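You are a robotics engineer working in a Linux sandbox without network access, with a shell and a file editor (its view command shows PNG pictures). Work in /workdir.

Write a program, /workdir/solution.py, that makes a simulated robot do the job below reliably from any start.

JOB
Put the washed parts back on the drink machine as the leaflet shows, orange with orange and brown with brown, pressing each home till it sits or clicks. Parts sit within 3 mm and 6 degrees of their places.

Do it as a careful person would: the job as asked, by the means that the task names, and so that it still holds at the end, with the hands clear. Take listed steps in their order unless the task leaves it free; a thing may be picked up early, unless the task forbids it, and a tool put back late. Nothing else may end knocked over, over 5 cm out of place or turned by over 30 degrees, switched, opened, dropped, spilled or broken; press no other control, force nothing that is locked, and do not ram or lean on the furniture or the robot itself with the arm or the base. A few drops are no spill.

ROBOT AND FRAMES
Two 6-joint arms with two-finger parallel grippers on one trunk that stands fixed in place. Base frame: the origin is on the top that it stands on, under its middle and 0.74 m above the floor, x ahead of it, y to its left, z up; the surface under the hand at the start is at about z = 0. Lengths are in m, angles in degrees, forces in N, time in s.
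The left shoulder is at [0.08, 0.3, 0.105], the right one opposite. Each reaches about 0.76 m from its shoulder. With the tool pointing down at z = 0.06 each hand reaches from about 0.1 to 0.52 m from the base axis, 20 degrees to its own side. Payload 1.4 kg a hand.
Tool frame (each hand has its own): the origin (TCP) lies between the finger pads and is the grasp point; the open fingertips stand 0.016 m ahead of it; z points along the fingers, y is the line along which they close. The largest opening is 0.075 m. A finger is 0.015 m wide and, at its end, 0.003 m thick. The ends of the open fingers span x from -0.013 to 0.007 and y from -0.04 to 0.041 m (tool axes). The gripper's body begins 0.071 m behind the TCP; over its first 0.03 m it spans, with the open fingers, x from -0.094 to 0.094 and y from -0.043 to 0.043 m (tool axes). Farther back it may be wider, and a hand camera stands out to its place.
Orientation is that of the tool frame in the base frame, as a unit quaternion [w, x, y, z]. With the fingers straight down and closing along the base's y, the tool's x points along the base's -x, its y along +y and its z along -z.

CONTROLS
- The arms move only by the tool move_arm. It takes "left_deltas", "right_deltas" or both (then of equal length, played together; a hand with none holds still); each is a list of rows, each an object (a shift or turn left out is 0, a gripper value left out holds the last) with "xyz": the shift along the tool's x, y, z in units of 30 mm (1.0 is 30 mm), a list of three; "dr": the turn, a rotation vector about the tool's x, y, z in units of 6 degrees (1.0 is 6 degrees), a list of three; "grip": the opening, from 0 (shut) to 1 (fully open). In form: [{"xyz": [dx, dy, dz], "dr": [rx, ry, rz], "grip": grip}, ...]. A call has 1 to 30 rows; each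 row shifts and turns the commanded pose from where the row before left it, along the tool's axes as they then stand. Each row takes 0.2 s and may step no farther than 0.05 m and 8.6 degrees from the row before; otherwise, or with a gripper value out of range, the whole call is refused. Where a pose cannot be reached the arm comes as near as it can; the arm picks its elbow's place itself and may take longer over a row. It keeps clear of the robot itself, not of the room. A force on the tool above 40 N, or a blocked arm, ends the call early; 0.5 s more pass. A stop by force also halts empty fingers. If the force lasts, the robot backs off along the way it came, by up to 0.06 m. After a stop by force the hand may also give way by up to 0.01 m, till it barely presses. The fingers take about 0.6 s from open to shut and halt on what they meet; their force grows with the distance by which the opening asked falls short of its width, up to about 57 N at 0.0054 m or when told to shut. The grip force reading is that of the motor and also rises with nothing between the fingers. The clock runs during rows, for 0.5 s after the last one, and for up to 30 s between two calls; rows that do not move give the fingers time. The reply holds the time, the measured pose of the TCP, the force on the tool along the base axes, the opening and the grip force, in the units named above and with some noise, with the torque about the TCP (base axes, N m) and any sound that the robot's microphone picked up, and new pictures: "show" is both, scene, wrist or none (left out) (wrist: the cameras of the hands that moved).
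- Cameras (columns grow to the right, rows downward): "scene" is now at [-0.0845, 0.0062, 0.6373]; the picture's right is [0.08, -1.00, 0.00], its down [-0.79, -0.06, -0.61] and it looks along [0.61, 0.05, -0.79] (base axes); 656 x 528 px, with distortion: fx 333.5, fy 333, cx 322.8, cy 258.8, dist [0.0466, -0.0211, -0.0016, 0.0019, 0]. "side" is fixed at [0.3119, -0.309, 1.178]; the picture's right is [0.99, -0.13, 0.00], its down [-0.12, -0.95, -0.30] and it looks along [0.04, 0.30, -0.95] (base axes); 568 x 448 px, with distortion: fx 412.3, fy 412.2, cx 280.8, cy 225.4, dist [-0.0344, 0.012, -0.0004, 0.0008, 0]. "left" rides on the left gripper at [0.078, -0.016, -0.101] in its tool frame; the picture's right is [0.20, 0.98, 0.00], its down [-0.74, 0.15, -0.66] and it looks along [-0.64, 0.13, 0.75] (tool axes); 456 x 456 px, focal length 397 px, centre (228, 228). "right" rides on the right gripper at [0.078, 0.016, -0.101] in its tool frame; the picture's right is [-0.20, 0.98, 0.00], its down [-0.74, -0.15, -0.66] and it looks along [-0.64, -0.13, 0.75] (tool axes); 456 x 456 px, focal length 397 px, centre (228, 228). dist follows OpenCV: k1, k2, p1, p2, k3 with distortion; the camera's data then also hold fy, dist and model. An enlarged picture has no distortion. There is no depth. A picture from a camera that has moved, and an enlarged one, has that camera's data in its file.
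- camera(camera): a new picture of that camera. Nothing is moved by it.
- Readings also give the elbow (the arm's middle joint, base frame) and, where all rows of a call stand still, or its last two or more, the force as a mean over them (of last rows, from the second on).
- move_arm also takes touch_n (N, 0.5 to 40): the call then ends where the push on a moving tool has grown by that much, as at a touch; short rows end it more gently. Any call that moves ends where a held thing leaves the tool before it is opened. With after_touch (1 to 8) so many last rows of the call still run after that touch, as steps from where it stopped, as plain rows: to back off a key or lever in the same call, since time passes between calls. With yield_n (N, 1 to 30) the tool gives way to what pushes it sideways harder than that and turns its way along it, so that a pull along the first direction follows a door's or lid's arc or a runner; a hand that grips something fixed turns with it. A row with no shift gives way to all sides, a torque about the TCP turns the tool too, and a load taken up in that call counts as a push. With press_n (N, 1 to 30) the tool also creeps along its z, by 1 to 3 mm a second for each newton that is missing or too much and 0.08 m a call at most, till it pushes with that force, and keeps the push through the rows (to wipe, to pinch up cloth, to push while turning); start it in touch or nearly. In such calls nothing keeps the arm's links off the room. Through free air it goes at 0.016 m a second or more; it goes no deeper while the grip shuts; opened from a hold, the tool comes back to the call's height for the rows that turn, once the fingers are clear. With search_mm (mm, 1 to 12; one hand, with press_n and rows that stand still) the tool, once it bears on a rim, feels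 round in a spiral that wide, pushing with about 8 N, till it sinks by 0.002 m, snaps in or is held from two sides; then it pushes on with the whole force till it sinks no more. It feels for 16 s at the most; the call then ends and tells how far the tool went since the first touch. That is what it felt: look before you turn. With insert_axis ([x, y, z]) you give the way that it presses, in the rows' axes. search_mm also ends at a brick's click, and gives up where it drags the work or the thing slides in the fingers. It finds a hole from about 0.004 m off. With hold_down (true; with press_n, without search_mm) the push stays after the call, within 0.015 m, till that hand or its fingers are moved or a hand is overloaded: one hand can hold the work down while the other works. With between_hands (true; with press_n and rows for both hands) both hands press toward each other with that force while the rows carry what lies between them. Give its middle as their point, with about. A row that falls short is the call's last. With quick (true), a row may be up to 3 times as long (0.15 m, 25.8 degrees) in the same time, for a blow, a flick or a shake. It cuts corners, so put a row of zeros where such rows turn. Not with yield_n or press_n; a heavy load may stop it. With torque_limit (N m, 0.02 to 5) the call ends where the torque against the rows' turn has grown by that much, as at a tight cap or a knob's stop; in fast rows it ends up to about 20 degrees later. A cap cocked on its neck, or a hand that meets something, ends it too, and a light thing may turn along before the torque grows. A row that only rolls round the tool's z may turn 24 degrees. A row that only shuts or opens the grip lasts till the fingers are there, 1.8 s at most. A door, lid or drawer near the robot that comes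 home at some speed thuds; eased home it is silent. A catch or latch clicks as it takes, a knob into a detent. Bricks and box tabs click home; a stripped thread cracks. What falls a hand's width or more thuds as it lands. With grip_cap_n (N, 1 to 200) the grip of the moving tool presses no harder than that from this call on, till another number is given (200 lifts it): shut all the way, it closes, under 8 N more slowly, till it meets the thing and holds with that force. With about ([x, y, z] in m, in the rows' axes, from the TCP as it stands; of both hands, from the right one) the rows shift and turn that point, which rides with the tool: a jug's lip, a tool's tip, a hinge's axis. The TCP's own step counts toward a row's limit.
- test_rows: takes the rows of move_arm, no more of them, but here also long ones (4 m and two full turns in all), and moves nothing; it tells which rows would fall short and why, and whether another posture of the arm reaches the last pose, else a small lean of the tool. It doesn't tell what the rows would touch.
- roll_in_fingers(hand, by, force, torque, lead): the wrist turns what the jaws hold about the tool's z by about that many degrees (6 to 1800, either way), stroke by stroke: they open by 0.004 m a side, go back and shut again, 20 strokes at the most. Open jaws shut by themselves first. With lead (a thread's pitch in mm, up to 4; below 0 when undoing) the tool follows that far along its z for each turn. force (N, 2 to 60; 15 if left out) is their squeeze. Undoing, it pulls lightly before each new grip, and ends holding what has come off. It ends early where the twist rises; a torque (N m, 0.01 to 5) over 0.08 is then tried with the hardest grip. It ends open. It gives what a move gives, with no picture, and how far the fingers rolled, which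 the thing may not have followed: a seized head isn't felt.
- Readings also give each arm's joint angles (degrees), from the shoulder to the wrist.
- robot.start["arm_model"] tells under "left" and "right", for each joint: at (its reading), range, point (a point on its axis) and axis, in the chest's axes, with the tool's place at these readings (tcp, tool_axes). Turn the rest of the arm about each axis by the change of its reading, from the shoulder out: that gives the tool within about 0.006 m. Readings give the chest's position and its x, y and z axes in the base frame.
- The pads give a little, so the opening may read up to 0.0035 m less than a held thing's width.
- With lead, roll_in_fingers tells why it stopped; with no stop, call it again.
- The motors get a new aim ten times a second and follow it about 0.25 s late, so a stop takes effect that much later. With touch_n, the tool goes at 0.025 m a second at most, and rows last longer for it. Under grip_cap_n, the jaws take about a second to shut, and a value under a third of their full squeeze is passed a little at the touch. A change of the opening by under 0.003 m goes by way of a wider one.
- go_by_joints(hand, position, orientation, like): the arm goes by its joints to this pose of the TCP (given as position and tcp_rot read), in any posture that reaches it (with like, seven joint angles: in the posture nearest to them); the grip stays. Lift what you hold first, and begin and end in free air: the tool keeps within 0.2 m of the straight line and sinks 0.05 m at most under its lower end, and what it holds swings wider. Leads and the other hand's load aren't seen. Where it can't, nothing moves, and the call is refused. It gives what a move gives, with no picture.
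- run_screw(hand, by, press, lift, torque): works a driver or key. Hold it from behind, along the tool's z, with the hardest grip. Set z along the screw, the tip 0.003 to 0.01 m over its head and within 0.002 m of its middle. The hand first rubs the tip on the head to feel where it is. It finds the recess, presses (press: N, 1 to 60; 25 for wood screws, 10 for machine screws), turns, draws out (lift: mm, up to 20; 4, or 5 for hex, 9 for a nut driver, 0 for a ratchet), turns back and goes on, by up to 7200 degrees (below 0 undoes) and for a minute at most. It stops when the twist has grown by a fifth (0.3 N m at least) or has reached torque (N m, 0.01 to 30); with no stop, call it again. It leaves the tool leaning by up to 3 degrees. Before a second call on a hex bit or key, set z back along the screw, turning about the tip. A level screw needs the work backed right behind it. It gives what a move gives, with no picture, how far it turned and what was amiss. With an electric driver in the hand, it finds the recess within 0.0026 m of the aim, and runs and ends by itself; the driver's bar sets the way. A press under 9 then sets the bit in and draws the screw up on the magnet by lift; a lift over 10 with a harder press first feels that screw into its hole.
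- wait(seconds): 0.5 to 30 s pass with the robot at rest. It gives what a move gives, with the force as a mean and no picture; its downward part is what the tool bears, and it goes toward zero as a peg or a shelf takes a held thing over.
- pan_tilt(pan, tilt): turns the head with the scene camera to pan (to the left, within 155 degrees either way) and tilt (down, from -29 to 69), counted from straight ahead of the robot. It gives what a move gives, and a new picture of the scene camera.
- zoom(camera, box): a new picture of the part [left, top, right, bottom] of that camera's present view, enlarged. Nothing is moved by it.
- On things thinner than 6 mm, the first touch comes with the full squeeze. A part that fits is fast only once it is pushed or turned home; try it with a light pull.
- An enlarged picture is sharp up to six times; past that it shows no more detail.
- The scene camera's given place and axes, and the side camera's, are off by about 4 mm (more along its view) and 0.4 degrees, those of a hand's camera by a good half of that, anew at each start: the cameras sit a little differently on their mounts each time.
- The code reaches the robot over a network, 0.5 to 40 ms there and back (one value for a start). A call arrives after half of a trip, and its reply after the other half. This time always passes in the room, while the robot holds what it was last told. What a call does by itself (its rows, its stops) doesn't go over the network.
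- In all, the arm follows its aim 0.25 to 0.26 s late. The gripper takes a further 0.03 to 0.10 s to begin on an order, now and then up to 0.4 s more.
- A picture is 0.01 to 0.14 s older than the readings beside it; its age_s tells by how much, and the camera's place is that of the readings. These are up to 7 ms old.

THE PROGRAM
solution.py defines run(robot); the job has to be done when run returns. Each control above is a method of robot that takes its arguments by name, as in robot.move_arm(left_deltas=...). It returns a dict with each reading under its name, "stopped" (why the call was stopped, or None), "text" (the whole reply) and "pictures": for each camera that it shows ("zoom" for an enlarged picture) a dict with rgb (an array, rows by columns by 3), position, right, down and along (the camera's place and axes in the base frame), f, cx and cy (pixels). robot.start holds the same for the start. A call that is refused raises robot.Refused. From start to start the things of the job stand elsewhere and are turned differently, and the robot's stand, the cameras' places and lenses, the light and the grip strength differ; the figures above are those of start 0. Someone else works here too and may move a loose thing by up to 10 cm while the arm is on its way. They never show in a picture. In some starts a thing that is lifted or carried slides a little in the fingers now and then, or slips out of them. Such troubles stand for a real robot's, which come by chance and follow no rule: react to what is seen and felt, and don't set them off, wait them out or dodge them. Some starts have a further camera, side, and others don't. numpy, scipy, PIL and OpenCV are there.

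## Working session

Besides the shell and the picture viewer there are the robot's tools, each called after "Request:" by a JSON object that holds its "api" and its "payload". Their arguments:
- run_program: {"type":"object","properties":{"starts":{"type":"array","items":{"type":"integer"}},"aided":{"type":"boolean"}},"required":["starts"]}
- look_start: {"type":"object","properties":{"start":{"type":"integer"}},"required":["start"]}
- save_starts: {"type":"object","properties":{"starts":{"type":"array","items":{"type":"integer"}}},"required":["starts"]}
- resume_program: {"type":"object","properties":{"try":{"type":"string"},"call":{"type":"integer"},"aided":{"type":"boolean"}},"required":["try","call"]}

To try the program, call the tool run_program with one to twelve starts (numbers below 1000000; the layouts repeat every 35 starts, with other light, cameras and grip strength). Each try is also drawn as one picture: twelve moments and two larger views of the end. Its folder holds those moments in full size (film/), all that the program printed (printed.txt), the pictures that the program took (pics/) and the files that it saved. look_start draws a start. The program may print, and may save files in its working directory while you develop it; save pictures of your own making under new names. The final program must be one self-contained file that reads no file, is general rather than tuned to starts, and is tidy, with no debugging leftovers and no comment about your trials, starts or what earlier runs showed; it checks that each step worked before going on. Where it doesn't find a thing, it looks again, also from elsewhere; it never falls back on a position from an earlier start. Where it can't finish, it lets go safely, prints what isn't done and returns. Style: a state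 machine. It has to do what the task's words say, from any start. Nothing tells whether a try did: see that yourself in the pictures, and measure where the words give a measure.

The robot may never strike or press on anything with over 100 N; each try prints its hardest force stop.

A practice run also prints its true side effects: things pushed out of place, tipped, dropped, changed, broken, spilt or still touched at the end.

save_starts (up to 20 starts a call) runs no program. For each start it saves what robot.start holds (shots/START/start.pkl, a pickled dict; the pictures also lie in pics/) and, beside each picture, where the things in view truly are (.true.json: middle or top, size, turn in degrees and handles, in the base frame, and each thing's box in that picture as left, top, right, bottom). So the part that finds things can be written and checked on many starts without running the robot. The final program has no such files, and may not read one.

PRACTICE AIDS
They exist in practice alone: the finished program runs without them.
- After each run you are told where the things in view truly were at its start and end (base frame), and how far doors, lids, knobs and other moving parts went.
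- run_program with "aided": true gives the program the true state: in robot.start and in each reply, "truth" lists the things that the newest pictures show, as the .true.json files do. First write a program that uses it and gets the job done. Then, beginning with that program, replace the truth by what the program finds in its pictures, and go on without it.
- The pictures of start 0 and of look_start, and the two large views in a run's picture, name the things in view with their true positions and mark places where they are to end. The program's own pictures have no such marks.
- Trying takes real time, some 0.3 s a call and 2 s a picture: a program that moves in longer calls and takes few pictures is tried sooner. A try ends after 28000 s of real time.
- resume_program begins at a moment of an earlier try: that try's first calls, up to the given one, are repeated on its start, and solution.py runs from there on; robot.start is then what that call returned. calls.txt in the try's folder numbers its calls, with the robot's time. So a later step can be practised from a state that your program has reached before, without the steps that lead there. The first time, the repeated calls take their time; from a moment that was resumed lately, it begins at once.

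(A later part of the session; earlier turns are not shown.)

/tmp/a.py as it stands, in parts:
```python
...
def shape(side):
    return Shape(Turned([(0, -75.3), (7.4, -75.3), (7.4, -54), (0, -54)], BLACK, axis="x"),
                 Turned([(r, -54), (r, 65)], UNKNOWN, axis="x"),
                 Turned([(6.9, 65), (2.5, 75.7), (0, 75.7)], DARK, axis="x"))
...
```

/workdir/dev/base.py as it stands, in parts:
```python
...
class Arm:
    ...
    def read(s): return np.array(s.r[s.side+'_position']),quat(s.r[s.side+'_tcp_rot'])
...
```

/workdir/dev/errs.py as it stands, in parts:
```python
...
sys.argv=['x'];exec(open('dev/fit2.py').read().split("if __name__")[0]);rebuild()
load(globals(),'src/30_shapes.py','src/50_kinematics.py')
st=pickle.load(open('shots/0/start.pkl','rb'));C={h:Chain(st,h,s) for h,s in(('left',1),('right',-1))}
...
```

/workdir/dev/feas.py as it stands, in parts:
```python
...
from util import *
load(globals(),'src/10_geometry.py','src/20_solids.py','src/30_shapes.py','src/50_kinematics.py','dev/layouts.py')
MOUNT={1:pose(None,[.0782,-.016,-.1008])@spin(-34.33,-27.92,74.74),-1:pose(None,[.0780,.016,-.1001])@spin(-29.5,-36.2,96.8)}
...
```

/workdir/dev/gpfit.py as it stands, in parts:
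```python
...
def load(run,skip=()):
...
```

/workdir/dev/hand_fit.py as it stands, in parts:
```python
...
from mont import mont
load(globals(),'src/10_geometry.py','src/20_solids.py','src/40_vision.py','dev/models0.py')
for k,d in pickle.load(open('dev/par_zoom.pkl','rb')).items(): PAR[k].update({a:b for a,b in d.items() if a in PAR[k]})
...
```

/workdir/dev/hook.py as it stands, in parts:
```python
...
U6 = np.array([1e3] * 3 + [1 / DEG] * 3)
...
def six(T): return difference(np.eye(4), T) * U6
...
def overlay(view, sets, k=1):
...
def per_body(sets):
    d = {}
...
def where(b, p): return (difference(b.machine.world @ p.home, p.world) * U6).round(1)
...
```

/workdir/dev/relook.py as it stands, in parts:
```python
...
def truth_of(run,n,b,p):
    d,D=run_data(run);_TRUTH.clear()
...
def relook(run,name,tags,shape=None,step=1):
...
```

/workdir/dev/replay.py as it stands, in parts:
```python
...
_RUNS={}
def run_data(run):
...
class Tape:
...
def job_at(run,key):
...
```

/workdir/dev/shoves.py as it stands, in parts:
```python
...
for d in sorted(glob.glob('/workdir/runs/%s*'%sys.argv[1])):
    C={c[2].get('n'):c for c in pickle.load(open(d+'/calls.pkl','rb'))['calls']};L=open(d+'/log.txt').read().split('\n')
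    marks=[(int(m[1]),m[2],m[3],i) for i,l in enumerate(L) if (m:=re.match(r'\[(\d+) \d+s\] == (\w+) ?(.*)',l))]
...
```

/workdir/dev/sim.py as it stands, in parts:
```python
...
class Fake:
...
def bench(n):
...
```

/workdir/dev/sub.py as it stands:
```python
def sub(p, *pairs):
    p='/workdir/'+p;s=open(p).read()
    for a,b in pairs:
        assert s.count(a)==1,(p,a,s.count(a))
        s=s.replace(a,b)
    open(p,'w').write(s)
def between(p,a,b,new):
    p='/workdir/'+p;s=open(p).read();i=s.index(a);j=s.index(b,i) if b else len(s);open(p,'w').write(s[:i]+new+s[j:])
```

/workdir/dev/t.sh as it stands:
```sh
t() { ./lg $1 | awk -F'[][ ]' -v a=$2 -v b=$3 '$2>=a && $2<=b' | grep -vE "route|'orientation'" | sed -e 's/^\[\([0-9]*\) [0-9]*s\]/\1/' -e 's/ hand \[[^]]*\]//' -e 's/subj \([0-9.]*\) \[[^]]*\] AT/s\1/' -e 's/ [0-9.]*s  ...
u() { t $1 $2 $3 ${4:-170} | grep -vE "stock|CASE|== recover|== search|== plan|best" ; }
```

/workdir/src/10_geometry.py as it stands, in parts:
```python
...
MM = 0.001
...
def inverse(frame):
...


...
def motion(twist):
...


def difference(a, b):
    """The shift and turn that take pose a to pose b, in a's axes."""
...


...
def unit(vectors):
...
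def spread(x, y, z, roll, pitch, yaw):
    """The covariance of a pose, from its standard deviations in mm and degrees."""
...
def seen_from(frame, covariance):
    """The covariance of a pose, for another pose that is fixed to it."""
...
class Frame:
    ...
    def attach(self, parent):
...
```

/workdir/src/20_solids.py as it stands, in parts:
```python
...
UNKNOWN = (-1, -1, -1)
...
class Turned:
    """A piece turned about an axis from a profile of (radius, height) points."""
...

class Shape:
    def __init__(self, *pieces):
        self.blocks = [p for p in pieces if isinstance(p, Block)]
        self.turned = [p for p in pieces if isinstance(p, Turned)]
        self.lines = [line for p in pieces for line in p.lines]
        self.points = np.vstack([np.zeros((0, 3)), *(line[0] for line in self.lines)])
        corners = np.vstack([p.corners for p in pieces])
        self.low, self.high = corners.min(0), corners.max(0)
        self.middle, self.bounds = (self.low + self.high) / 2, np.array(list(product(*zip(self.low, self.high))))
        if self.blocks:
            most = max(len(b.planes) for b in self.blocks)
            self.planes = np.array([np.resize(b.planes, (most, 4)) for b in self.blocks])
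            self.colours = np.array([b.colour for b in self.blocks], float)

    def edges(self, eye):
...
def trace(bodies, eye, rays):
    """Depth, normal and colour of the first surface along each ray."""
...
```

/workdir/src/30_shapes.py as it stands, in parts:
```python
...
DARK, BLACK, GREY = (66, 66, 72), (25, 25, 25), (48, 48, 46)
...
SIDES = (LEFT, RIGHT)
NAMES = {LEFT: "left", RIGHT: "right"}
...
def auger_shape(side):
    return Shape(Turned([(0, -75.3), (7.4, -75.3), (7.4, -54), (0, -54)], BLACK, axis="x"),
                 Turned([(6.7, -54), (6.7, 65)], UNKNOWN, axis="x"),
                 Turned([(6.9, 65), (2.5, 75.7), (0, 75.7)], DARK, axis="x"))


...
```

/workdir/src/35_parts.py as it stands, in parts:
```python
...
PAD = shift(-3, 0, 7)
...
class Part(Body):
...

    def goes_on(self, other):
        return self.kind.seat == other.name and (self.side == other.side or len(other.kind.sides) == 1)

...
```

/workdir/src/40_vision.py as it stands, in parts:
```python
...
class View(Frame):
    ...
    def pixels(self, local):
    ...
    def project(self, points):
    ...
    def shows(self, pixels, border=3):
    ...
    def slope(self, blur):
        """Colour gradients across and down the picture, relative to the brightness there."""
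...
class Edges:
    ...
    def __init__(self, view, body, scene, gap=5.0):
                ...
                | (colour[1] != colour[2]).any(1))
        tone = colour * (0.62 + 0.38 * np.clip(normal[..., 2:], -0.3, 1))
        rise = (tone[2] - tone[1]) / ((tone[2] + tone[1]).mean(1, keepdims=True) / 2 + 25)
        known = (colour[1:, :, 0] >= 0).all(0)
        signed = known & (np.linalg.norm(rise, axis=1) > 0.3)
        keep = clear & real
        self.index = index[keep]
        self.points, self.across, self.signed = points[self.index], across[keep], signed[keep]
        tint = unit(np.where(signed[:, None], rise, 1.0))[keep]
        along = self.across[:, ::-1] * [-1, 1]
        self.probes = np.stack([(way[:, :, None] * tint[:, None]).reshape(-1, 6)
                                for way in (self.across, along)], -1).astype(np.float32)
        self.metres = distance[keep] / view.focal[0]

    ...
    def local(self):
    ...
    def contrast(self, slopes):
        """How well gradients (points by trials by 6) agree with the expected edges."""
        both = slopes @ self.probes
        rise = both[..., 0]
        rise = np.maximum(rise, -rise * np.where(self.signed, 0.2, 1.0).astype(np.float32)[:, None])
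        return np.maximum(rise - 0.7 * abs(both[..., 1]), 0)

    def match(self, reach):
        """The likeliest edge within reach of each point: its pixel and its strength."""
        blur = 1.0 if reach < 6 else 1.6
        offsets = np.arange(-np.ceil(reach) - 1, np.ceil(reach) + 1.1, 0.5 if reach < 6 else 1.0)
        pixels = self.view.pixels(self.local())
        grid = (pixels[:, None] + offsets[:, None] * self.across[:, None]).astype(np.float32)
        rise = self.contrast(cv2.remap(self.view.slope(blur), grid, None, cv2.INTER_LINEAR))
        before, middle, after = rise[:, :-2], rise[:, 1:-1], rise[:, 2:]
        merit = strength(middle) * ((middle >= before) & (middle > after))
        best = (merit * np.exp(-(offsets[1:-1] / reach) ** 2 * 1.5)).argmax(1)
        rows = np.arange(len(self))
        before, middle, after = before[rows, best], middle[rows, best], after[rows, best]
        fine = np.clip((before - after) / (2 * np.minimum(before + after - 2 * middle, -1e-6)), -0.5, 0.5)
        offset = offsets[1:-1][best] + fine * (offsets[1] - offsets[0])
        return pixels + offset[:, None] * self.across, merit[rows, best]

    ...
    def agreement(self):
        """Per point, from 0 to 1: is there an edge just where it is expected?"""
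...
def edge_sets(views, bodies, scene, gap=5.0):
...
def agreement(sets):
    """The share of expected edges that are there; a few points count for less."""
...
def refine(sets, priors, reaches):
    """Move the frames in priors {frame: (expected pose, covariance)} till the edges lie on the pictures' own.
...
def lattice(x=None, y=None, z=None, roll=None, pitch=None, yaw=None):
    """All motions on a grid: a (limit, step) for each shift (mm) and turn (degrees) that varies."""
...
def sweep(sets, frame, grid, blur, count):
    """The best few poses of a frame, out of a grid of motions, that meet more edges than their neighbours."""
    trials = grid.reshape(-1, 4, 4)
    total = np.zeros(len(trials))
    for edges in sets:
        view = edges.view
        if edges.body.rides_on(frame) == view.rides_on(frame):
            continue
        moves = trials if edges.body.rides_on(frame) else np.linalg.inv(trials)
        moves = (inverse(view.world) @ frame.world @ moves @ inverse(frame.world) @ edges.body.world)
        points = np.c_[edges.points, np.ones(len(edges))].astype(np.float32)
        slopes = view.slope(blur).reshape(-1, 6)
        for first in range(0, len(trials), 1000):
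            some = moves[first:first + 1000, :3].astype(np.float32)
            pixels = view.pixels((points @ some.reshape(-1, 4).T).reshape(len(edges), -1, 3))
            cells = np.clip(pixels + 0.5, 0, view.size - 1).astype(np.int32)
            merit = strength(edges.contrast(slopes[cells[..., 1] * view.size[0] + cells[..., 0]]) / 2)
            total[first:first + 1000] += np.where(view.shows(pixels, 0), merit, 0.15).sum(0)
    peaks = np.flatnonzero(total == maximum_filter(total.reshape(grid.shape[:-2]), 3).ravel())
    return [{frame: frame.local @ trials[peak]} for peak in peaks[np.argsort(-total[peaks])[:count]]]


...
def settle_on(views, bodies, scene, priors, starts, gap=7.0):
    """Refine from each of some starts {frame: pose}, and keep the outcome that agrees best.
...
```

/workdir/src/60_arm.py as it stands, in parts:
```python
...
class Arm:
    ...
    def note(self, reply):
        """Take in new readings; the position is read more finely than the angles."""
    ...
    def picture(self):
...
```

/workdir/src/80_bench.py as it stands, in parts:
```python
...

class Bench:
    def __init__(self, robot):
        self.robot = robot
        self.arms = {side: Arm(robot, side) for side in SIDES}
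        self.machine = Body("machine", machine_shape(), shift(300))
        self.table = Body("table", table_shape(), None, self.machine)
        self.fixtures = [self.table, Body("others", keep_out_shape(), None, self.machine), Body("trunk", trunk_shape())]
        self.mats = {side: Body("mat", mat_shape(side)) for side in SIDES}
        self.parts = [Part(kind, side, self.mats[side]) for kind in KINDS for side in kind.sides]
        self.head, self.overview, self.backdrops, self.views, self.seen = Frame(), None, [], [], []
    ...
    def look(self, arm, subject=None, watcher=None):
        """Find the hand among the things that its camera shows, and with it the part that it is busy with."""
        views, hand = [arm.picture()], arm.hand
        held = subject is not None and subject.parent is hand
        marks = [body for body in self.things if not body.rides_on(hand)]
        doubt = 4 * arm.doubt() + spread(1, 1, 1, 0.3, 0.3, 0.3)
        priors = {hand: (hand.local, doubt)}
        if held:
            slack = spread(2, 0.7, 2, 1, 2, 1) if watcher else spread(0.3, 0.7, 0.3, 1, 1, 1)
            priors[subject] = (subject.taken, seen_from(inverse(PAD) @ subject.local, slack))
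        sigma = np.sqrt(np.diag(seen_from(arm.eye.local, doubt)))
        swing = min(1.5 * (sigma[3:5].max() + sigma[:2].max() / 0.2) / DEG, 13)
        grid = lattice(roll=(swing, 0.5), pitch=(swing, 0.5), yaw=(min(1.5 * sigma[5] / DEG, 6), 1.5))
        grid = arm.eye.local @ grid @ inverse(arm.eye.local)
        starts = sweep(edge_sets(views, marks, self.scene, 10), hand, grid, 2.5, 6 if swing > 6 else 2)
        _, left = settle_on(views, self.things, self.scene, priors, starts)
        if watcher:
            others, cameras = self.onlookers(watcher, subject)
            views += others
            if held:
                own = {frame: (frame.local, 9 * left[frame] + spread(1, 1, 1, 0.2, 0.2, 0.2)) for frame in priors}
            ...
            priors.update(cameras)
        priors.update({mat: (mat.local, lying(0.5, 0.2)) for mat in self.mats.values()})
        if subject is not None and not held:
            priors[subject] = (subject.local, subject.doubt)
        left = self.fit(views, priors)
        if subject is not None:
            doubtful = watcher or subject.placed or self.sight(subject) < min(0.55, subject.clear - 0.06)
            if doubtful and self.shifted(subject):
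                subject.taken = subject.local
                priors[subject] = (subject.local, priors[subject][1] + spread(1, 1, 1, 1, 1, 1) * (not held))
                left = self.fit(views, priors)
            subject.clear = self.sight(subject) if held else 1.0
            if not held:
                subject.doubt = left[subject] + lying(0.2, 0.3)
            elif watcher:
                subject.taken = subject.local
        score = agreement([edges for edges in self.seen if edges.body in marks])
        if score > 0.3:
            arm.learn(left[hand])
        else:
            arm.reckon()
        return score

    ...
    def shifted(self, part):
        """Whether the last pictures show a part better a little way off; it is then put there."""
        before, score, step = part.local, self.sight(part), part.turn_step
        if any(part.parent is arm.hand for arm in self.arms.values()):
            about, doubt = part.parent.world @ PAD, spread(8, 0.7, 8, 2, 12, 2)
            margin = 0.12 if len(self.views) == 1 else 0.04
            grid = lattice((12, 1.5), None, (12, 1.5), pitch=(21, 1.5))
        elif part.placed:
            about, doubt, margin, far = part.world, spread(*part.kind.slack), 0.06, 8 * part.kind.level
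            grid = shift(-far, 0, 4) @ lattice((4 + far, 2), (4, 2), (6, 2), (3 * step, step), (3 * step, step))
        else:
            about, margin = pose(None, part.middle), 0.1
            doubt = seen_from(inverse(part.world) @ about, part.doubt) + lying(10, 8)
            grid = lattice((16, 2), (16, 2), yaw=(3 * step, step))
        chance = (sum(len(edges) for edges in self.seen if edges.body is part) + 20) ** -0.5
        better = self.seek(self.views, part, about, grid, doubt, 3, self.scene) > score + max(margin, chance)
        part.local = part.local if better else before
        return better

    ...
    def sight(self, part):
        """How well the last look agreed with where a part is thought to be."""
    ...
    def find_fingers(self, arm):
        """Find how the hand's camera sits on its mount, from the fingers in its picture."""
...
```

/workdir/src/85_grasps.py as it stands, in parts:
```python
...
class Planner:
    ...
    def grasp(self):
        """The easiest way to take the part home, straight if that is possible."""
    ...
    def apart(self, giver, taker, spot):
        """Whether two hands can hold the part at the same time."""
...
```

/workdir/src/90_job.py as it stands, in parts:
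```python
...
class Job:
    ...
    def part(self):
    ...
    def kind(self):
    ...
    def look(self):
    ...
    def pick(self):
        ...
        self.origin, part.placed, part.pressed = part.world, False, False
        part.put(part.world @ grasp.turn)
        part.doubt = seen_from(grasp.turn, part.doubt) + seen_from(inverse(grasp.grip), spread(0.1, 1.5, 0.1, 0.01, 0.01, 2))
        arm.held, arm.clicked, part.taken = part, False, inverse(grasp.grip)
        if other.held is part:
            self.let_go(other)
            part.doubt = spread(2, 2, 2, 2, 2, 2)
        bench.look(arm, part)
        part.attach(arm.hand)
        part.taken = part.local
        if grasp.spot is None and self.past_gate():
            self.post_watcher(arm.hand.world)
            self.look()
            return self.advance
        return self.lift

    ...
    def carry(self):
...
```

```bash
cd /workdir; cat > dev/augeval.py <<'E'
exec(open('/workdir/dev/relook.py').read())
import collections
def ev(label,runs,shape=None,tags=('carry','align','enter','lift','pick'),step=1):
    R=collections.defaultdict(list);t=time.time()
    for r in runs:
        for n,tag,e,s in relook(r,'auger',tags,shape,step):
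            if np.isfinite(e).all() and abs(e).max()<25: R[tag].append((*e,s))
    for tag,v in R.items():
        v=np.array(v);print(label,tag,len(v),'med',np.median(v,0).round(2),'sd',v.std(0).round(2),'max',abs(v-np.median(v,0)).max(0).round(1)[:3])
    print('%.0fs'%(time.time()-t))
if __name__=='__main__': ev(sys.argv[1],sys.argv[2:])
E
(timeout 500 python3 dev/augeval.py old 026_start18 026_start19 > /tmp/a1.txt 2>&1 &) ; sleep 8
python3 - <<'E'
exec(open('dev/sub.py').read())
sub('src/20_solids.py',("""class Shape:
    def __init__(self, *pieces):
""","""class Shape:
    \"\"\"Some pieces; with a ripple (mm), the edges along x only join crests that lie so far apart.\"\"\"

    def __init__(self, *pieces, ripple=0.0):
        self.sways = np.linspace(-0.4, 0.4, 5 if ripple else 1) * ripple * MM
"""))
sub('src/30_shapes.py',("""                 Turned([(6.7, -54), (6.7, 65)], UNKNOWN, axis="x"),
                 Turned([(6.9, 65), (2.5, 75.7), (0, 75.7)], DARK, axis="x"))""","""                 Turned([(6.9, -54), (6.9, 65)], UNKNOWN, axis="x"),
                 Turned([(6.9, 65), (2.5, 75.7), (0, 75.7)], DARK, axis="x"), ripple=13.5)"""))
sub('src/40_vision.py',
("""        tint = unit(np.where(signed""","""        self.sways = body.shape.sways[:, None] * ways[self.index, None] * (abs(ways[self.index, None, :1]) > 0.99)
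        tint = unit(np.where(signed"""),
("""        \"\"\"How well gradients (points by trials by 6) agree with the expected edges.\"\"\"
        both = slopes @ self.probes
""","""        \"\"\"How well gradients (for each point, sway and trial) agree with the expected edges.\"\"\"
        both = slopes.reshape(len(self), -1, 6) @ self.probes
"""),
("""        return np.maximum(rise - 0.7 * abs(both[..., 1]), 0)
""","""        return np.maximum(rise - 0.7 * abs(both[..., 1]), 0).reshape(*self.sways.shape[:2], -1).max(1)
"""),
("""        grid = (pixels[:, None] + offsets[:, None] * self.across[:, None]).astype(np.float32)
        rise = self.contrast(cv2.remap(self.view.slope(blur), grid, None, cv2.INTER_LINEAR))
""","""        swayed = self.view.project(carry(self.body.world, self.points[:, None] + self.sways))
        grid = (swayed[:, :, None] + offsets[:, None] * self.across[:, None, None]).astype(np.float32)
        rise = self.contrast(cv2.remap(self.view.slope(blur), grid.reshape(len(self), -1, 2), None, cv2.INTER_LINEAR))
"""),
("""        points = np.c_[edges.points, np.ones(len(edges))].astype(np.float32)
""","""        points = (edges.points[:, None] + edges.sways).reshape(-1, 3)
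        points = np.c_[points, np.ones(len(points))].astype(np.float32)
"""),
("""            pixels = view.pixels((points @ some.reshape(-1, 4).T).reshape(len(edges), -1, 3))
""","""            pixels = view.pixels((points @ some.reshape(-1, 4).T).reshape(len(edges), -1, len(some), 3))
"""),
("np.where(view.shows(pixels, 0), merit, 0.15)","np.where(view.shows(pixels[:, 0], 0), merit, 0.15)"))
E
timeout 550 python3 dev/augeval.py new 026_start18 026_start19 2>&1 | tail; cat /tmp/a1.txt
```

```text
new pick 10 med [-0.8  -0.1  -0.15  0.58] sd [1.77 1.31 0.58 0.05] max [4.6 2.5 1.5]
new lift 5 med [-1.1   0.7  -0.7   0.65] sd [2.37 1.79 1.44 0.03] max [5.9 2.5 3.5]
new carry 5 med [ 0.2  -0.3  -0.5   0.65] sd [0.67 1.82 0.71 0.06] max [1.4 4.2 1.6]
new align 14 med [ 0.6  -0.05 -0.65  0.65] sd [2.37 1.77 0.53 0.03] max [9.1 5.4 1.2]
new enter 6 med [ 0.7   0.25 -0.9   0.61] sd [0.52 2.63 0.62 0.03] max [0.9 6.  1.3]
94s
old pick 10 med [-0.85  0.4  -0.15  0.52] sd [2.01 1.21 0.63 0.05] max [5.8 2.3 1.8]
old lift 5 med [-1.1   0.1  -0.8   0.58] sd [2.35 1.81 1.41 0.03] max [5.8 2.6 3.5]
old carry 5 med [ 0.2   0.3  -0.4   0.44] sd [0.41 0.91 0.72 0.04] max [0.6 1.4 1.4]
old align 14 med [ 0.3   0.6  -0.9   0.46] sd [0.25 2.48 1.18 0.02] max [0.4 5.7 2.8]
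old enter 6 med [ 0.35  0.8  -1.45  0.43] sd [0.4  2.4  0.65 0.04] max [0.6 4.9 1.2]
70s
```

```bash
cd /workdir; cat > /tmp/t1.py <<'E'
exec(open('/workdir/dev/relook.py').read())
for r in relook('026_start18','auger',('carry','align','enter')): print(r[0],r[1],r[2],round(r[3],2))
def one(run,n,out):
    j=job_at(run,('pre',n));b=j.bench;m=j.more;a=b.arms[m['side']];p=b.parts[m['subject']]
    b.look(a,p,b.arms[-a.side] if m['helped'] else None)
    ims=[overlay(v,b.seen,560/v.size[1]) for v in b.views];ims=[i[::-1,::-1] if i.shape[0]==i.shape[1] else i for i in ims]
    cv2.imwrite(out,np.hstack(ims)[...,::-1])
one('026_start18',588,'/tmp/m1.jpg')
E
python3 /tmp/t1.py
```

```text
552 carry [ 0.2 -0.2 -0.5] 0.67
558 align [ 0.8  1.3 -0.5] 0.67
562 align [ 1.  -0.   0.2] 0.67
569 align [ 0.4  1.9 -1.1] 0.66
573 enter [ 0.2  1.5 -0.8] 0.66
577 align [ 0.3  2.3 -1. ] 0.68
581 align [ 9.7  0.7 -0.1] 0.57
588 align [ 0.1  5.3 -1.9] 0.66
592 enter [ 0.6  6.2 -2.2] 0.6
672 carry [ 0.1 -4.5  1.1] 0.53
679 align [ 0.1 -0.7 -0.1] 0.64
686 align [ 0.7 -0.1 -0.6] 0.64
690 enter [ 0.  -0.7 -0.2] 0.62
876 carry [ 0.5 -0.3 -0.8] 0.61
883 align [ 0.7 -0.8 -0.7] 0.65
887 align [ 0.5 -1.  -1.1] 0.65
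891 enter [ 0.9 -0.9 -0.8] 0.61
```

View /tmp/m1.jpg

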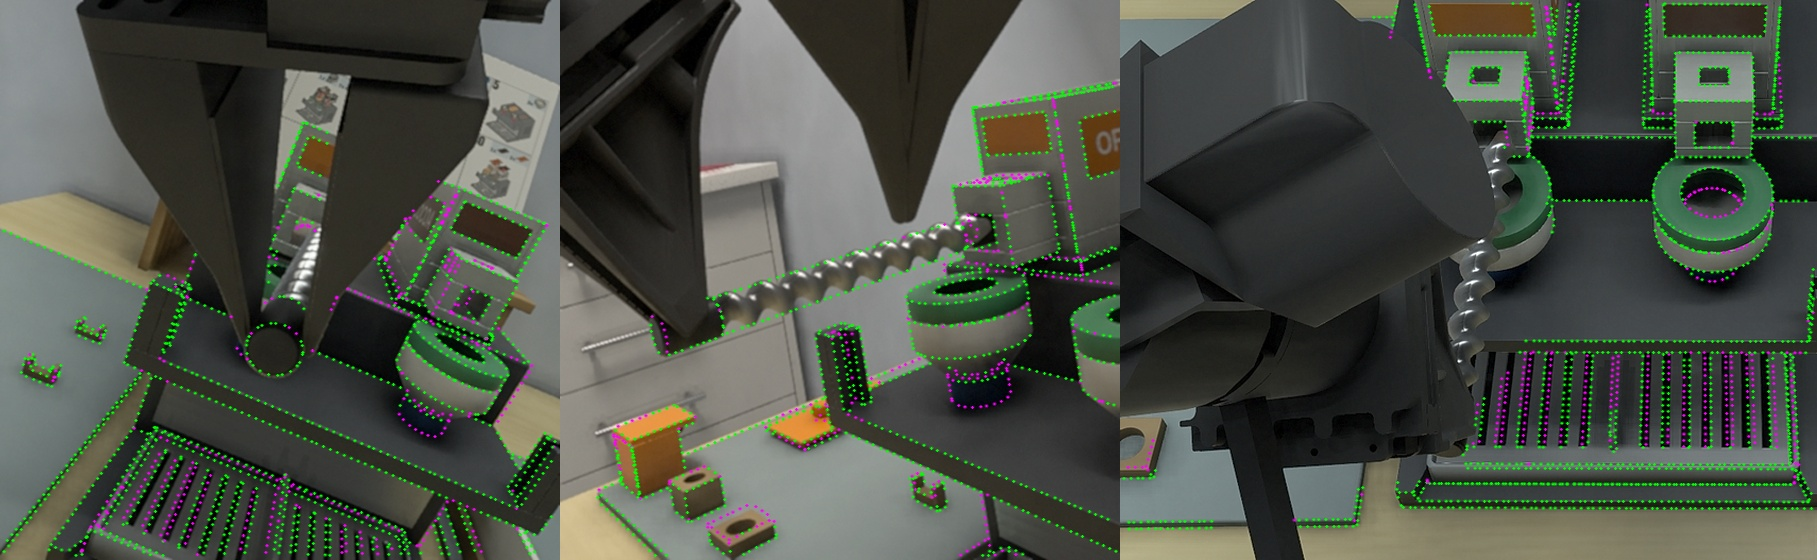

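```bash
cd /workdir; python3 - <<'E'
exec(open('dev/sub.py').read())
sub('src/35_parts.py',("""    def goes_on(self, other):
""","""    def slide(self):
        \"\"\"Take it to have slid to where it is seen in the hand, as far as the flat pads allow.\"\"\"
        slip = difference(PAD, self.local @ inverse(self.taken) @ PAD) * [1, 0, 1, 0, 1, 0]
        self.taken = PAD @ motion(slip) @ inverse(PAD) @ self.taken

    def goes_on(self, other):
"""))
sub('src/80_bench.py',
("""            priors[subject] = (subject.taken, seen_from(inverse(PAD) @ subject.local, slack))
""","""            subject.local = subject.taken
            priors[subject] = (subject.taken, seen_from(inverse(PAD) @ subject.taken, slack))
"""),
("""                subject.taken = subject.local
                priors[subject] = (subject.local, priors[subject][1] + spread(1, 1, 1, 1, 1, 1) * (not held))
""","""                if held:
                    subject.slide()
                    priors[subject] = (subject.taken, priors[subject][1])
                else:
                    priors[subject] = (subject.local, priors[subject][1] + spread(1, 1, 1, 1, 1, 1))
"""),
("""            elif watcher:
                subject.taken = subject.local
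""","""            elif watcher:
                subject.slide()
"""),
("slack = spread(2, 0.7, 2, 1, 2, 1) if watcher else spread(0.3, 0.7, 0.3, 1, 1, 1)","slack = spread(2, 0.7, 2, SL, 2, SL) if watcher else spread(0.3, 0.7, 0.3, SL, 1, SL)"),
("spread(8, 0.7, 8, 2, 12, 2)","spread(8, 0.7, 8, SL, 12, SL)"),
("class Bench:","SL = 1\nclass Bench:"))
sub('src/90_job.py',("""        part.attach(arm.hand)
        part.taken = part.local
""","""        part.attach(arm.hand)
        part.slide()
"""))
sub('dev/relook.py',("""        b.look(a,p,b.arms""","""        if p.parent is a.hand and not os.environ.get('RAW'):
            p.local=p.taken;p.taken=max(inverse(j.grasp.grip)@p.kind.alike,key=lambda t:np.trace(t[:3,:3].T@p.local[:3,:3]));p.slide()
        b.look(a,p,b.arms"""))
sub('dev/augeval.py',("ev(sys.argv[1],sys.argv[2:])","SL=float(sys.argv[1]);ev(sys.argv[1],sys.argv[2:],tags=('carry','align','enter'))"))
E
R="026_start18 026_start19 026_start17 026_start14 026_start0 025_start13 025_start15 025_start16"
(timeout 550 python3 dev/augeval.py 0.3 $R > /tmp/a1.txt 2>&1 &) ; timeout 550 python3 dev/augeval.py 1 $R 2>&1 | tail; sleep 5; cat /tmp/a1.txt
```

```text
  File "/workdir/dev/augeval.py", line 11, in <module>
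    if __name__=='__main__': SL=float(sys.argv[1]);ev(sys.argv[1],sys.argv[2:],tags=('carry','align','enter'))
                                                   ~~^^^^^^^^^^^^^^^^^^^^^^^^^^^^^^^^^^^^^^^^^^^^^^^^^^^^^^^^^
  File "/workdir/dev/augeval.py", line 6, in ev
    for n,tag,e,s in relook(r,'auger',tags,shape,step):
                     ~~~~~~^^^^^^^^^^^^^^^^^^^^^^^^^^^
  File "<string>", line 21, in relook
  File "<string>", line 19, in job_at
  File "<string>", line 66, in restore
TypeError: Grasp.__init__() got an unexpected keyword argument 'lean'
```

```bash
cd /workdir; R="026_start18 026_start19 026_start17 026_start14 026_start0 026_start13 026_start15 026_start16"
(timeout 550 python3 dev/augeval.py 0.3 $R > /tmp/a1.txt 2>&1 &) ; timeout 550 python3 dev/augeval.py 1 $R 2>&1 | tail; sleep 5; cat /tmp/a1.txt
```

```text
1 carry 13 med [ 0.5  -0.2  -0.4   0.67] sd [0.49 0.41 0.58 0.03] max [1.  0.9 1.6]
1 align 29 med [ 0.4  -0.2  -0.4   0.66] sd [0.49 1.05 0.43 0.03] max [1.6 2.1 1.1]
1 enter 14 med [ 0.5  -0.3  -0.7   0.66] sd [0.55 0.9  0.46 0.03] max [1.3 1.8 1.1]
187s
0.3 carry 13 med [ 0.4   0.1  -0.4   0.66] sd [0.59 0.42 0.34 0.03] max [1.1 0.9 0.6]
0.3 align 29 med [ 0.6   0.   -0.4   0.66] sd [0.45 0.51 0.33 0.03] max [1.2 1.2 0.7]
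0.3 enter 14 med [ 0.5  -0.1  -0.7   0.66] sd [0.38 0.78 0.4  0.03] max [0.7 1.6 0.7]
194s
```

```bash
cd /workdir; cat > dev/pareval.py <<'E'
exec(open('/workdir/dev/relook.py').read())
SL=float(sys.argv[1])
runs=['026_start%d'%s for s in (18,17,14,0,15,19)]
for name in sys.argv[2:]:
    v=[]
    for r in runs:
        d,D=run_data(r)
        rows=relook(r,name,('align',),None,{'chute':4,'trap':3,'funnel':2,'nozzle':2,'lid':2,'canister':2}.get(name,1))
        v+=[(*e,s) for n,tag,e,s in rows if np.isfinite(e).all() and abs(e).max()<25]
    v=np.array(v);print(SL,name,len(v),'med',np.median(v,0).round(2),'sd',v.std(0).round(2),'max',abs(v-np.median(v,0)).max(0).round(1)[:3],flush=True)
E
P="chute canister lid panel pan grille trap nozzle"
(timeout 570 python3 dev/pareval.py 0.4 $P > /tmp/a1.txt 2>&1 &) ; timeout 570 python3 dev/pareval.py 1 $P 2>&1 | tail; sleep 5; cat /tmp/a1.txt
```

```text
1.0 chute 18 med [0.2  0.1  0.15 0.72] sd [0.34 0.4  0.39 0.04] max [0.7 0.9 0.8]
1.0 canister 11 med [ 0.3   0.3  -0.2   0.74] sd [0.2  0.34 0.38 0.02] max [0.4 0.8 0.6]
1.0 lid 9 med [ 0.9 -0.1 -0.1  0.6] sd [0.58 0.26 0.24 0.04] max [1.4 0.5 0.5]
1.0 panel 9 med [0.2  0.2  0.2  0.76] sd [0.3  0.4  0.39 0.03] max [0.6 0.7 0.8]
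1.0 pan 17 med [-2.7 -0.6  1.4  0.5] sd [1.46 0.88 1.24 0.06] max [3.3 3.4 2.8]
1.0 grille 6 med [ 0.75 -0.85 -0.65  0.55] sd [0.97 1.74 0.42 0.03] max [2.  4.2 0.8]
1.0 trap 10 med [-0.6   1.2   0.5   0.49] sd [0.75 1.19 0.45 0.06] max [1.1 1.7 1.2]
1.0 nozzle 7 med [ 0.1   0.3  -0.3   0.55] sd [0.43 0.37 0.36 0.03] max [0.8 0.6 0.6]
0.4 chute 18 med [0.15 0.1  0.1  0.72] sd [0.34 0.38 0.39 0.04] max [0.8 0.8 0.9]
0.4 canister 11 med [ 0.3   0.3  -0.3   0.74] sd [0.2  0.33 0.37 0.02] max [0.4 0.8 0.7]
0.4 lid 9 med [ 1.  -0.1 -0.1  0.6] sd [0.59 0.25 0.26 0.04] max [1.4 0.5 0.5]
0.4 panel 9 med [0.2  0.2  0.2  0.76] sd [0.3  0.4  0.39 0.03] max [0.6 0.7 0.8]
0.4 pan 17 med [-3.   -0.9   1.2   0.48] sd [1.23 0.93 1.43 0.06] max [3.5 3.  3.3]
0.4 grille 6 med [ 0.55 -0.85 -0.4   0.55] sd [0.97 2.47 0.45 0.03] max [1.8 6.2 1.1]
0.4 trap 10 med [-0.7   1.25  0.5   0.48] sd [0.71 1.02 0.21 0.07] max [1.1 1.8 0.4]
0.4 nozzle 7 med [ 0.    0.3  -0.4   0.54] sd [0.43 0.32 0.34 0.03] max [1.  0.5 0.5]
```

```bash
cd /workdir; . dev/t.sh; for s in 18 17 14 0 15 19; do ./lg 026_start$s | awk '/== align (pan|grille|.* trap)/{n=$0; sub(/.*align /,"",n); f=1; next} /==/{f=0} f&&/look/{e=$0; sub(/.*ERR/,"",e); sub(/GONE.*/,"",e); s=$0; sub(/.*subj /,"",s); print "'$s'",$1,n,substr(s,1,4),e}' ; done | awk '{printf "%s | ", $0} NR%3==0{print ""}'
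```

```text
18 [56 pan 0.36  [1.1 -1.2 0.9]  | 18 [115 grille 0.54  [1.2 -0.7 -1 ]  | 18 [367 left trap 0.54  [0.2 0.2 0.6]  | 
18 [371 left trap 0.56  [0.2 -0.4 0.4]  | 18 [428 right trap 0.55  [0.4 0.1 -0.1]  | 18 [1374 panel 0.76  [0.2 -0.2 0 ]  | 
17 [59 pan 0.46  [-3.6 0.1 3.4]  | 17 [63 pan 0.47  [-4.8 -0.4 3.5]  | 17 [72 pan 0.44  [-4.2 -1.6 0.8]  | 
17 [131 grille 0.58  [1.6 -0.7 -1.5]  | 17 [381 left trap 0.55  [-0.3 0.1 0.7]  | 17 [415 right trap 0.55  [0.3 0.1 0.3]  | 
17 [1091 panel 0.75  [0.1 0.2 1 ]  | 14 [38 pan 0.50  [-1.6 -1.5 -0.6]  | 14 [99 grille 0.55  [2 -1.6 -0.4]  | 
14 [325 left trap 0.52  [0.3 0.7 0.2]  | 14 [329 left trap 0.56  [-0.1 0.5 -0.2]  | 14 [362 right trap 0.55  [0.4 -0.4 0 ]  | 
14 [1061 panel 0.81  [-0.4 -0.5 0.7]  | 0 [38 pan 0.42  [-2.5 -1.4 1.5]  | 0 [42 pan 0.48  [-2.7 -0.8 2.4]  | 
0 [49 pan 0.48  [-3.5 -0.6 2.5]  | 0 [60 pan 0.52  [-3 -0.6 2 ]  | 0 [65 pan 0.53  [-2.4 -0.9 1.5]  | 
0 [76 pan 0.52  [-2.7 -0.4 1.1]  | 0 [135 grille 0.56  [1.4 -0.3 -1.5]  | 0 [476 right trap 0.55  [0.2 0 0.2]  | 
0 [484 right trap 0.54  [-0.3 -0.1 0.3]  | 0 [494 right trap 0.53  [-0.3 0 0.4]  | 0 [503 right trap 0.51  [0.4 -0.5 0.1]  | 
0 [508 right trap 0.56  [0.3 -0.5 0.2]  | 0 [523 right trap 0.52  [-0.3 -0.3 0.8]  | 0 [527 right trap 0.54  [0.1 0 0.2]  | 
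0 [535 right trap 0.53  [0.3 -0.1 -0.2]  | 0 [543 right trap 0.57  [0.2 -0.2 0.5]  | 0 [552 right trap 0.52  [0.6 -0.5 -0.2]  | 
0 [565 right trap 0.54  [-0.3 -0.7 -0.2]  | 0 [575 right trap 0.54  [0.4 -0.1 0.6]  | 0 [583 right trap 0.53  [0.3 -0.5 0.6]  | 
0 [594 right trap 0.54  [0 -0.1 0.5]  | 0 [608 right trap 0.53  [-0.2 -0.4 -0.3]  | 15 [39 pan 0.44  [-4.1 -1.2 -1.6]  | 
15 [46 pan 0.41  [-5.4 -3.5 0.7]  | 15 [52 pan 0.44  [-4.6 -0.7 0.1]  | 15 [149 grille 0.56  [0.2 -0.5 -0.6]  | 
15 [154 grille 0.56  [0.4 0.1 -0.6]  | 15 [649 right trap 0.54  [0.5 -0.5 0.5]  | 15 [1134 panel 0.84  [0 0.3 1 ]  | 
15 [1144 panel 0.82  [0.3 -0.6 0.8]  | 19 [39 pan 0.48  [-2.5 -1 0.1]  | 19 [46 pan 0.54  [-1 -1.1 0.1]  | 
19 [51 pan 0.54  [-1.3 -1.2 0.4]  | 19 [622 left trap 0.58  [0.2 0.1 0.5]  | 19 [1205 panel 0.75  [0.1 0.7 0.1]  | 
19 [1246 panel 0.75  [0.2 0.6 0.2]  | 19 [1253 panel 0.75  [0.7 -0.1 0.2]  | 19 [1262 panel 0.76  [0.5 0.2 0.4]  | 
```

```bash
cd /workdir; cat > /tmp/t1.py <<'E'
exec(open('/workdir/dev/relook.py').read())
SL=.5
for run,n in (('026_start0',474),('026_start0',482),('026_start18',365),('026_start17',379),('026_start0',133),('026_start17',129),('026_start0',47),('026_start15',44)):
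    j=job_at(run,('pre',n));b=j.bench;m=j.more;a=b.arms[m['side']];p=b.parts[m['subject']]
    nom=max(inverse(j.grasp.grip)@p.kind.alike,key=lambda t:np.trace(t[:3,:3].T@p.local[:3,:3]))
    f=lambda T:(difference(PAD,T@inverse(nom)@PAD)*U6).round(1)
    print(p.title,'old taken',f(p.taken),'local',f(p.local),end=' ')
    p.local=p.taken;p.taken=nom;p.slide();print('proj',f(p.taken),end=' ')
    b.look(a,p,b.arms[-a.side]);print('->',f(p.local),truth_of(run,n,b,p),round(b.sight(p),2))
E
python3 /tmp/t1.py
```

```text
right trap old taken [ 1.1 -4.1 -1.2 -3.3  1.3 -3.5] local [ 1.1 -4.1 -1.2 -3.3  1.3 -3.5] proj [ 1.1  0.  -1.2  0.   1.3 -0. ] -> [ 1.  -1.2 -1.7 -0.3  0.6  0.2] [-1.4  2.3  0.5] 0.44
right trap old taken [ 1.2 -4.3 -1.1 -3.6  0.4 -3.3] local [ 1.2 -4.3 -1.1 -3.6  0.4 -3.3] proj [ 1.2  0.  -1.1  0.   0.4 -0. ] -> [ 0.8 -0.9 -1.6 -0.3  0.6  0.2] [-2.1  2.5  0.8] 0.4
left trap old taken [-0.4  0.7  0.1  0.5  0.3 -0.9] local [-0.4  0.7  0.1  0.5  0.3 -0.9] proj [-0.4 -0.   0.1 -0.   0.3  0. ] -> [-0.4  0.1 -0.   0.3  1.  -0.3] [-0.   0.   0.7] 0.54
left trap old taken [-0.4  0.6  1.1  0.8  0.6 -0.6] local [-0.4  0.6  1.1  0.8  0.6 -0.6] proj [-0.4 -0.   1.1 -0.   0.6 -0. ] -> [-0.3  0.2  0.8  0.2  0.7 -0.2] [-0.3  0.2  0.8] 0.56
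grille old taken [ 2.2 -3.8 -1.   0.1  1.1 -0.1] local [ 2.2 -3.8 -1.   0.1  1.1 -0.1] proj [ 2.2  0.  -1.   0.   1.1  0. ] -> [ 3.5  0.6 -3.7 -0.2  0.6 -0.2] [-1.2  4.9 -0.4] 0.48
grille old taken [-1.  -0.2  3.3 -0.1  0.5  1.3] local [-1.  -0.2  3.3 -0.1  0.5  1.3] proj [-1.   0.   3.3  0.   0.5  0. ] -> [-1.1 -0.6  3.6 -0.7  0.8  1. ] [ 1.6 -0.7 -1.5] 0.57
pan old taken [-5.2  0.3  6.3 -0.   1.4 -0.7] local [-5.2  0.3  6.3 -0.   1.4 -0.7] proj [-5.2  0.   6.3  0.   1.4 -0. ] -> [-4.4  0.1  5.9  0.   1.2 -0.3] [-3.5 -0.5  2.4] 0.5
pan old taken [ 2.3 -1.6  5.9  0.  -1.2 -0.4] local [ 2.3 -1.6  5.9  0.  -1.2 -0.4] proj [ 2.3  0.   5.9 -0.  -1.2  0. ] -> [ 0.7 -1.6  7.1  0.6 -0.5 -0.1] [-4.8 -2.7 -1.8] 0.42
```

```bash
cd /workdir; cat > /tmp/t1.py <<'E'
exec(open('/workdir/dev/relook.py').read())
ims=[]
for run,n in (('026_start0',474),('026_start0',133),('026_start18',365)):
    j=job_at(run,('look',n));b=j.bench;m=j.more;a=b.arms[m['side']];p=b.parts[m['subject']]
    v=a.picture();sets=edge_sets([v],[p,*a.fingers],b.scene,5)
    print(six(a.eye.local),a.width,per_body(sets));ims.append(overlay(v,sets,1.4)[::-1,::-1])
cv2.imwrite('/tmp/m1.jpg',np.hstack(ims)[...,::-1])
for s in (0,13,14,15,16,17,18,19):
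    j=job_at('026_start%d'%s,[k for k in run_data('026_start%d'%s)[1]['snaps'] if isinstance(k,tuple) and k[0]=='look'][8]);j0=job_at('026_start%d'%s,[k for k in run_data('026_start%d'%s)[1]['snaps'] if isinstance(k,int)][0])
    print(s,[(difference(j0.bench.arms[k].eye.local,j.bench.arms[k].eye.local)*U6).round(1) for k in SIDES])
E
python3 /tmp/t1.py
```

```text
[ 78.45  16.   -98.64 -29.44 -36.23  96.79] 51.49999999999999 Rtrap:0.57/177 finger:0.20/299
[ 78.45  16.   -98.64 -29.44 -36.23  96.79] 3.4 grille:0.57/660 finger:0.19/193
[ 75.9  -15.57 -97.25 -34.24 -28.01  74.43] 52.6 Ltrap:0.57/180 finger:0.73/299
0 [array([ 0.8, -1.3,  4.9,  0. , -0. , -0.3]), array([-0.1, -1.6,  0.6,  0. , -0. , -0.1])]
13 [array([ 0.6,  0.7, -0.7, -0.2, -0. , -0.2]), array([ 0.9,  2.2,  0.4, -0. ,  0. ,  0.3])]
14 [array([ 0.5, -1.4,  0.2,  0.1,  0. , -0.2]), array([ 0.2,  0.6,  0.9, -0.1, -0. ,  0.3])]
15 [array([ 0.8,  0.3,  5.6,  0. , -0.1, -0.2]), array([-0.2, -0.5,  1.5,  0. ,  0.1,  0.3])]
16 [array([-1.2, -2.1, -1.3, -0. , -0.2, -0.1]), array([-0.8,  1.3,  2.1, -0.1, -0.1,  0.2])]
17 [array([ 1.1,  0.2,  2.3, -0.1, -0. , -0.1]), array([ 1. , -1.8,  0.2,  0.1, -0. ,  0.1])]
18 [array([-0. , -0.6,  4.1,  0.1, -0.1, -0.3]), array([ 1.2, -0.2,  2. , -0.1, -0.1,  0.2])]
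19 [array([-0.9, -0.6,  0.3, -0. , -0.1, -0.3]), array([-0.3,  1.4, -2.1, -0. ,  0.1,  0.3])]
```

View /tmp/m1.jpg

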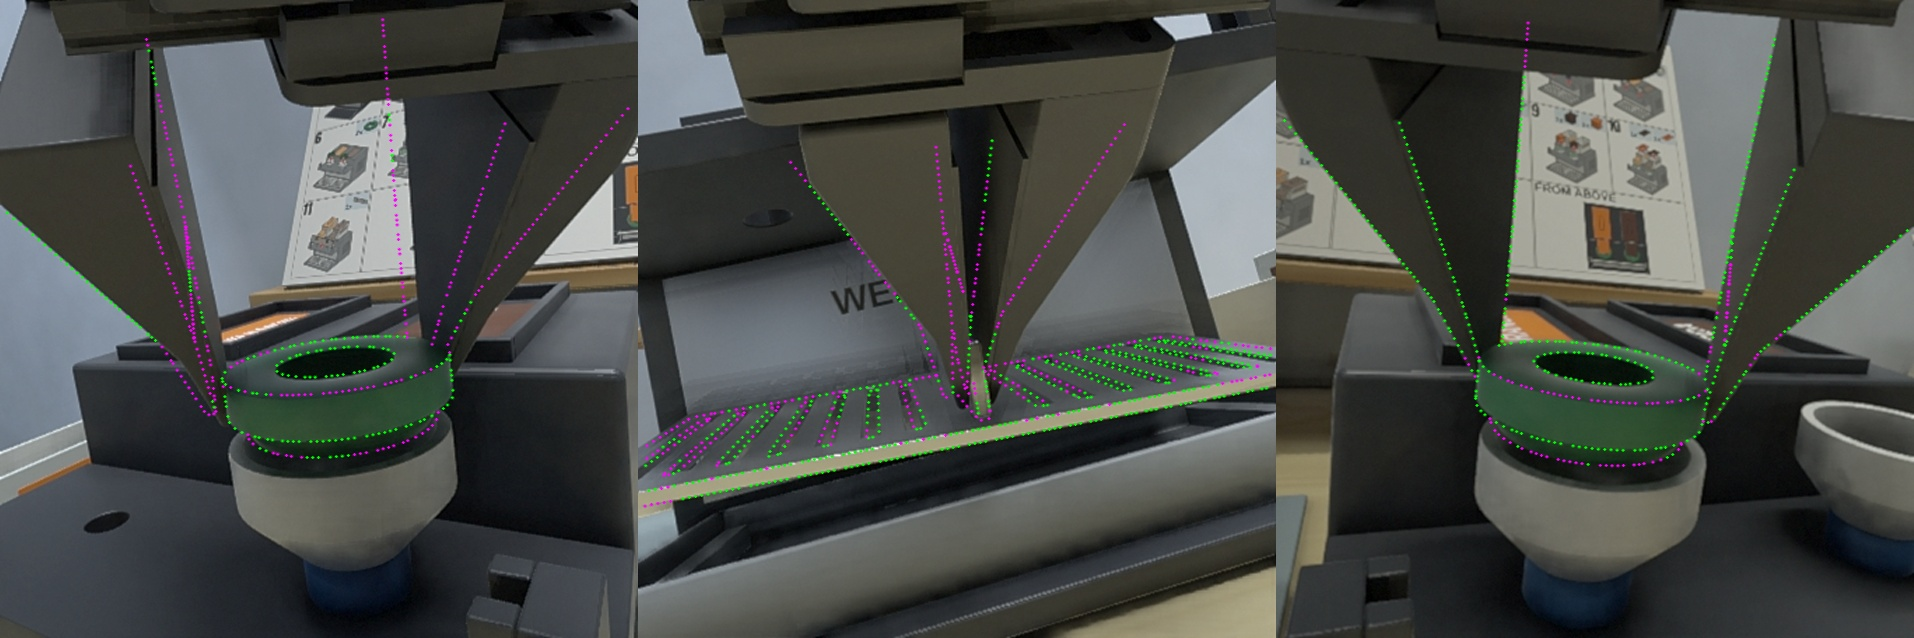

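```bash
cd /workdir; cat > /tmp/t1.py <<'E'
exec(open('/workdir/dev/relook.py').read())
def ff(b,arm,view):
    priors = {arm.eye: (arm.eye.local, spread(2, 2, 3, 0.3, 0.3, 0.3))}
    starts = sweep(edge_sets([view], arm.fingers, arm.fingers), arm.eye, lattice((7, 0.7), (7, 0.7), (9, 1.5)), 1.5, 4)
    settle_on([view], arm.fingers, arm.fingers, priors, starts, 5)
    s=edge_sets([view], arm.fingers, arm.fingers);refine(s,priors,(4,3));return agreement(s)
for d in sorted(glob.glob('/workdir/runs/02[3456]*')):
    run=d.split('/')[-1];_RUNS.clear();D=run_data(run+'')[1] if 0 else pickle.load(open(d+'/calls.pkl','rb'));_RUNS[run]=d,D
    out=[]
    st=D['calls'][0][2]
    for side in SIDES:
        c=next(c[2] for c in D['calls'] if c[0]=='camera' and c[1]['camera']==NAMES[side])
        b=Bench(Fake(st));b.robot=Tape(run,c['n']);a=b.arms[side];a.robot=b.robot;a.note(c);e0=a.eye.local
        s0=b.find_fingers(a);e1=a.eye.local;a.eye.local=e0;s1=ff(b,a,a.view)
        out.append('%.2f %.2f %s %s'%(s0,s1,(difference(e0,a.eye.local)*U6).round(1),(difference(e1,a.eye.local)*U6).round(1)[:3] if abs(difference(e1,a.eye.local)[:3]).max()>.0005 else ''))
    print(run[:3],run[9:],*out)
E
python3 /tmp/t1.py | sed 's/  */ /g'
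```

```text
Traceback (most recent call last):
  File "/tmp/t1.py", line 13, in <module>
    b=Bench(Fake(st));b.robot=Tape(run,c['n']);a=b.arms[side];a.robot=b.robot;a.note(c);e0=a.eye.local
                                                                              ~~~~~~^^^
  File "<string>", line 1186, in note
KeyError: 'left_joint angles'
```

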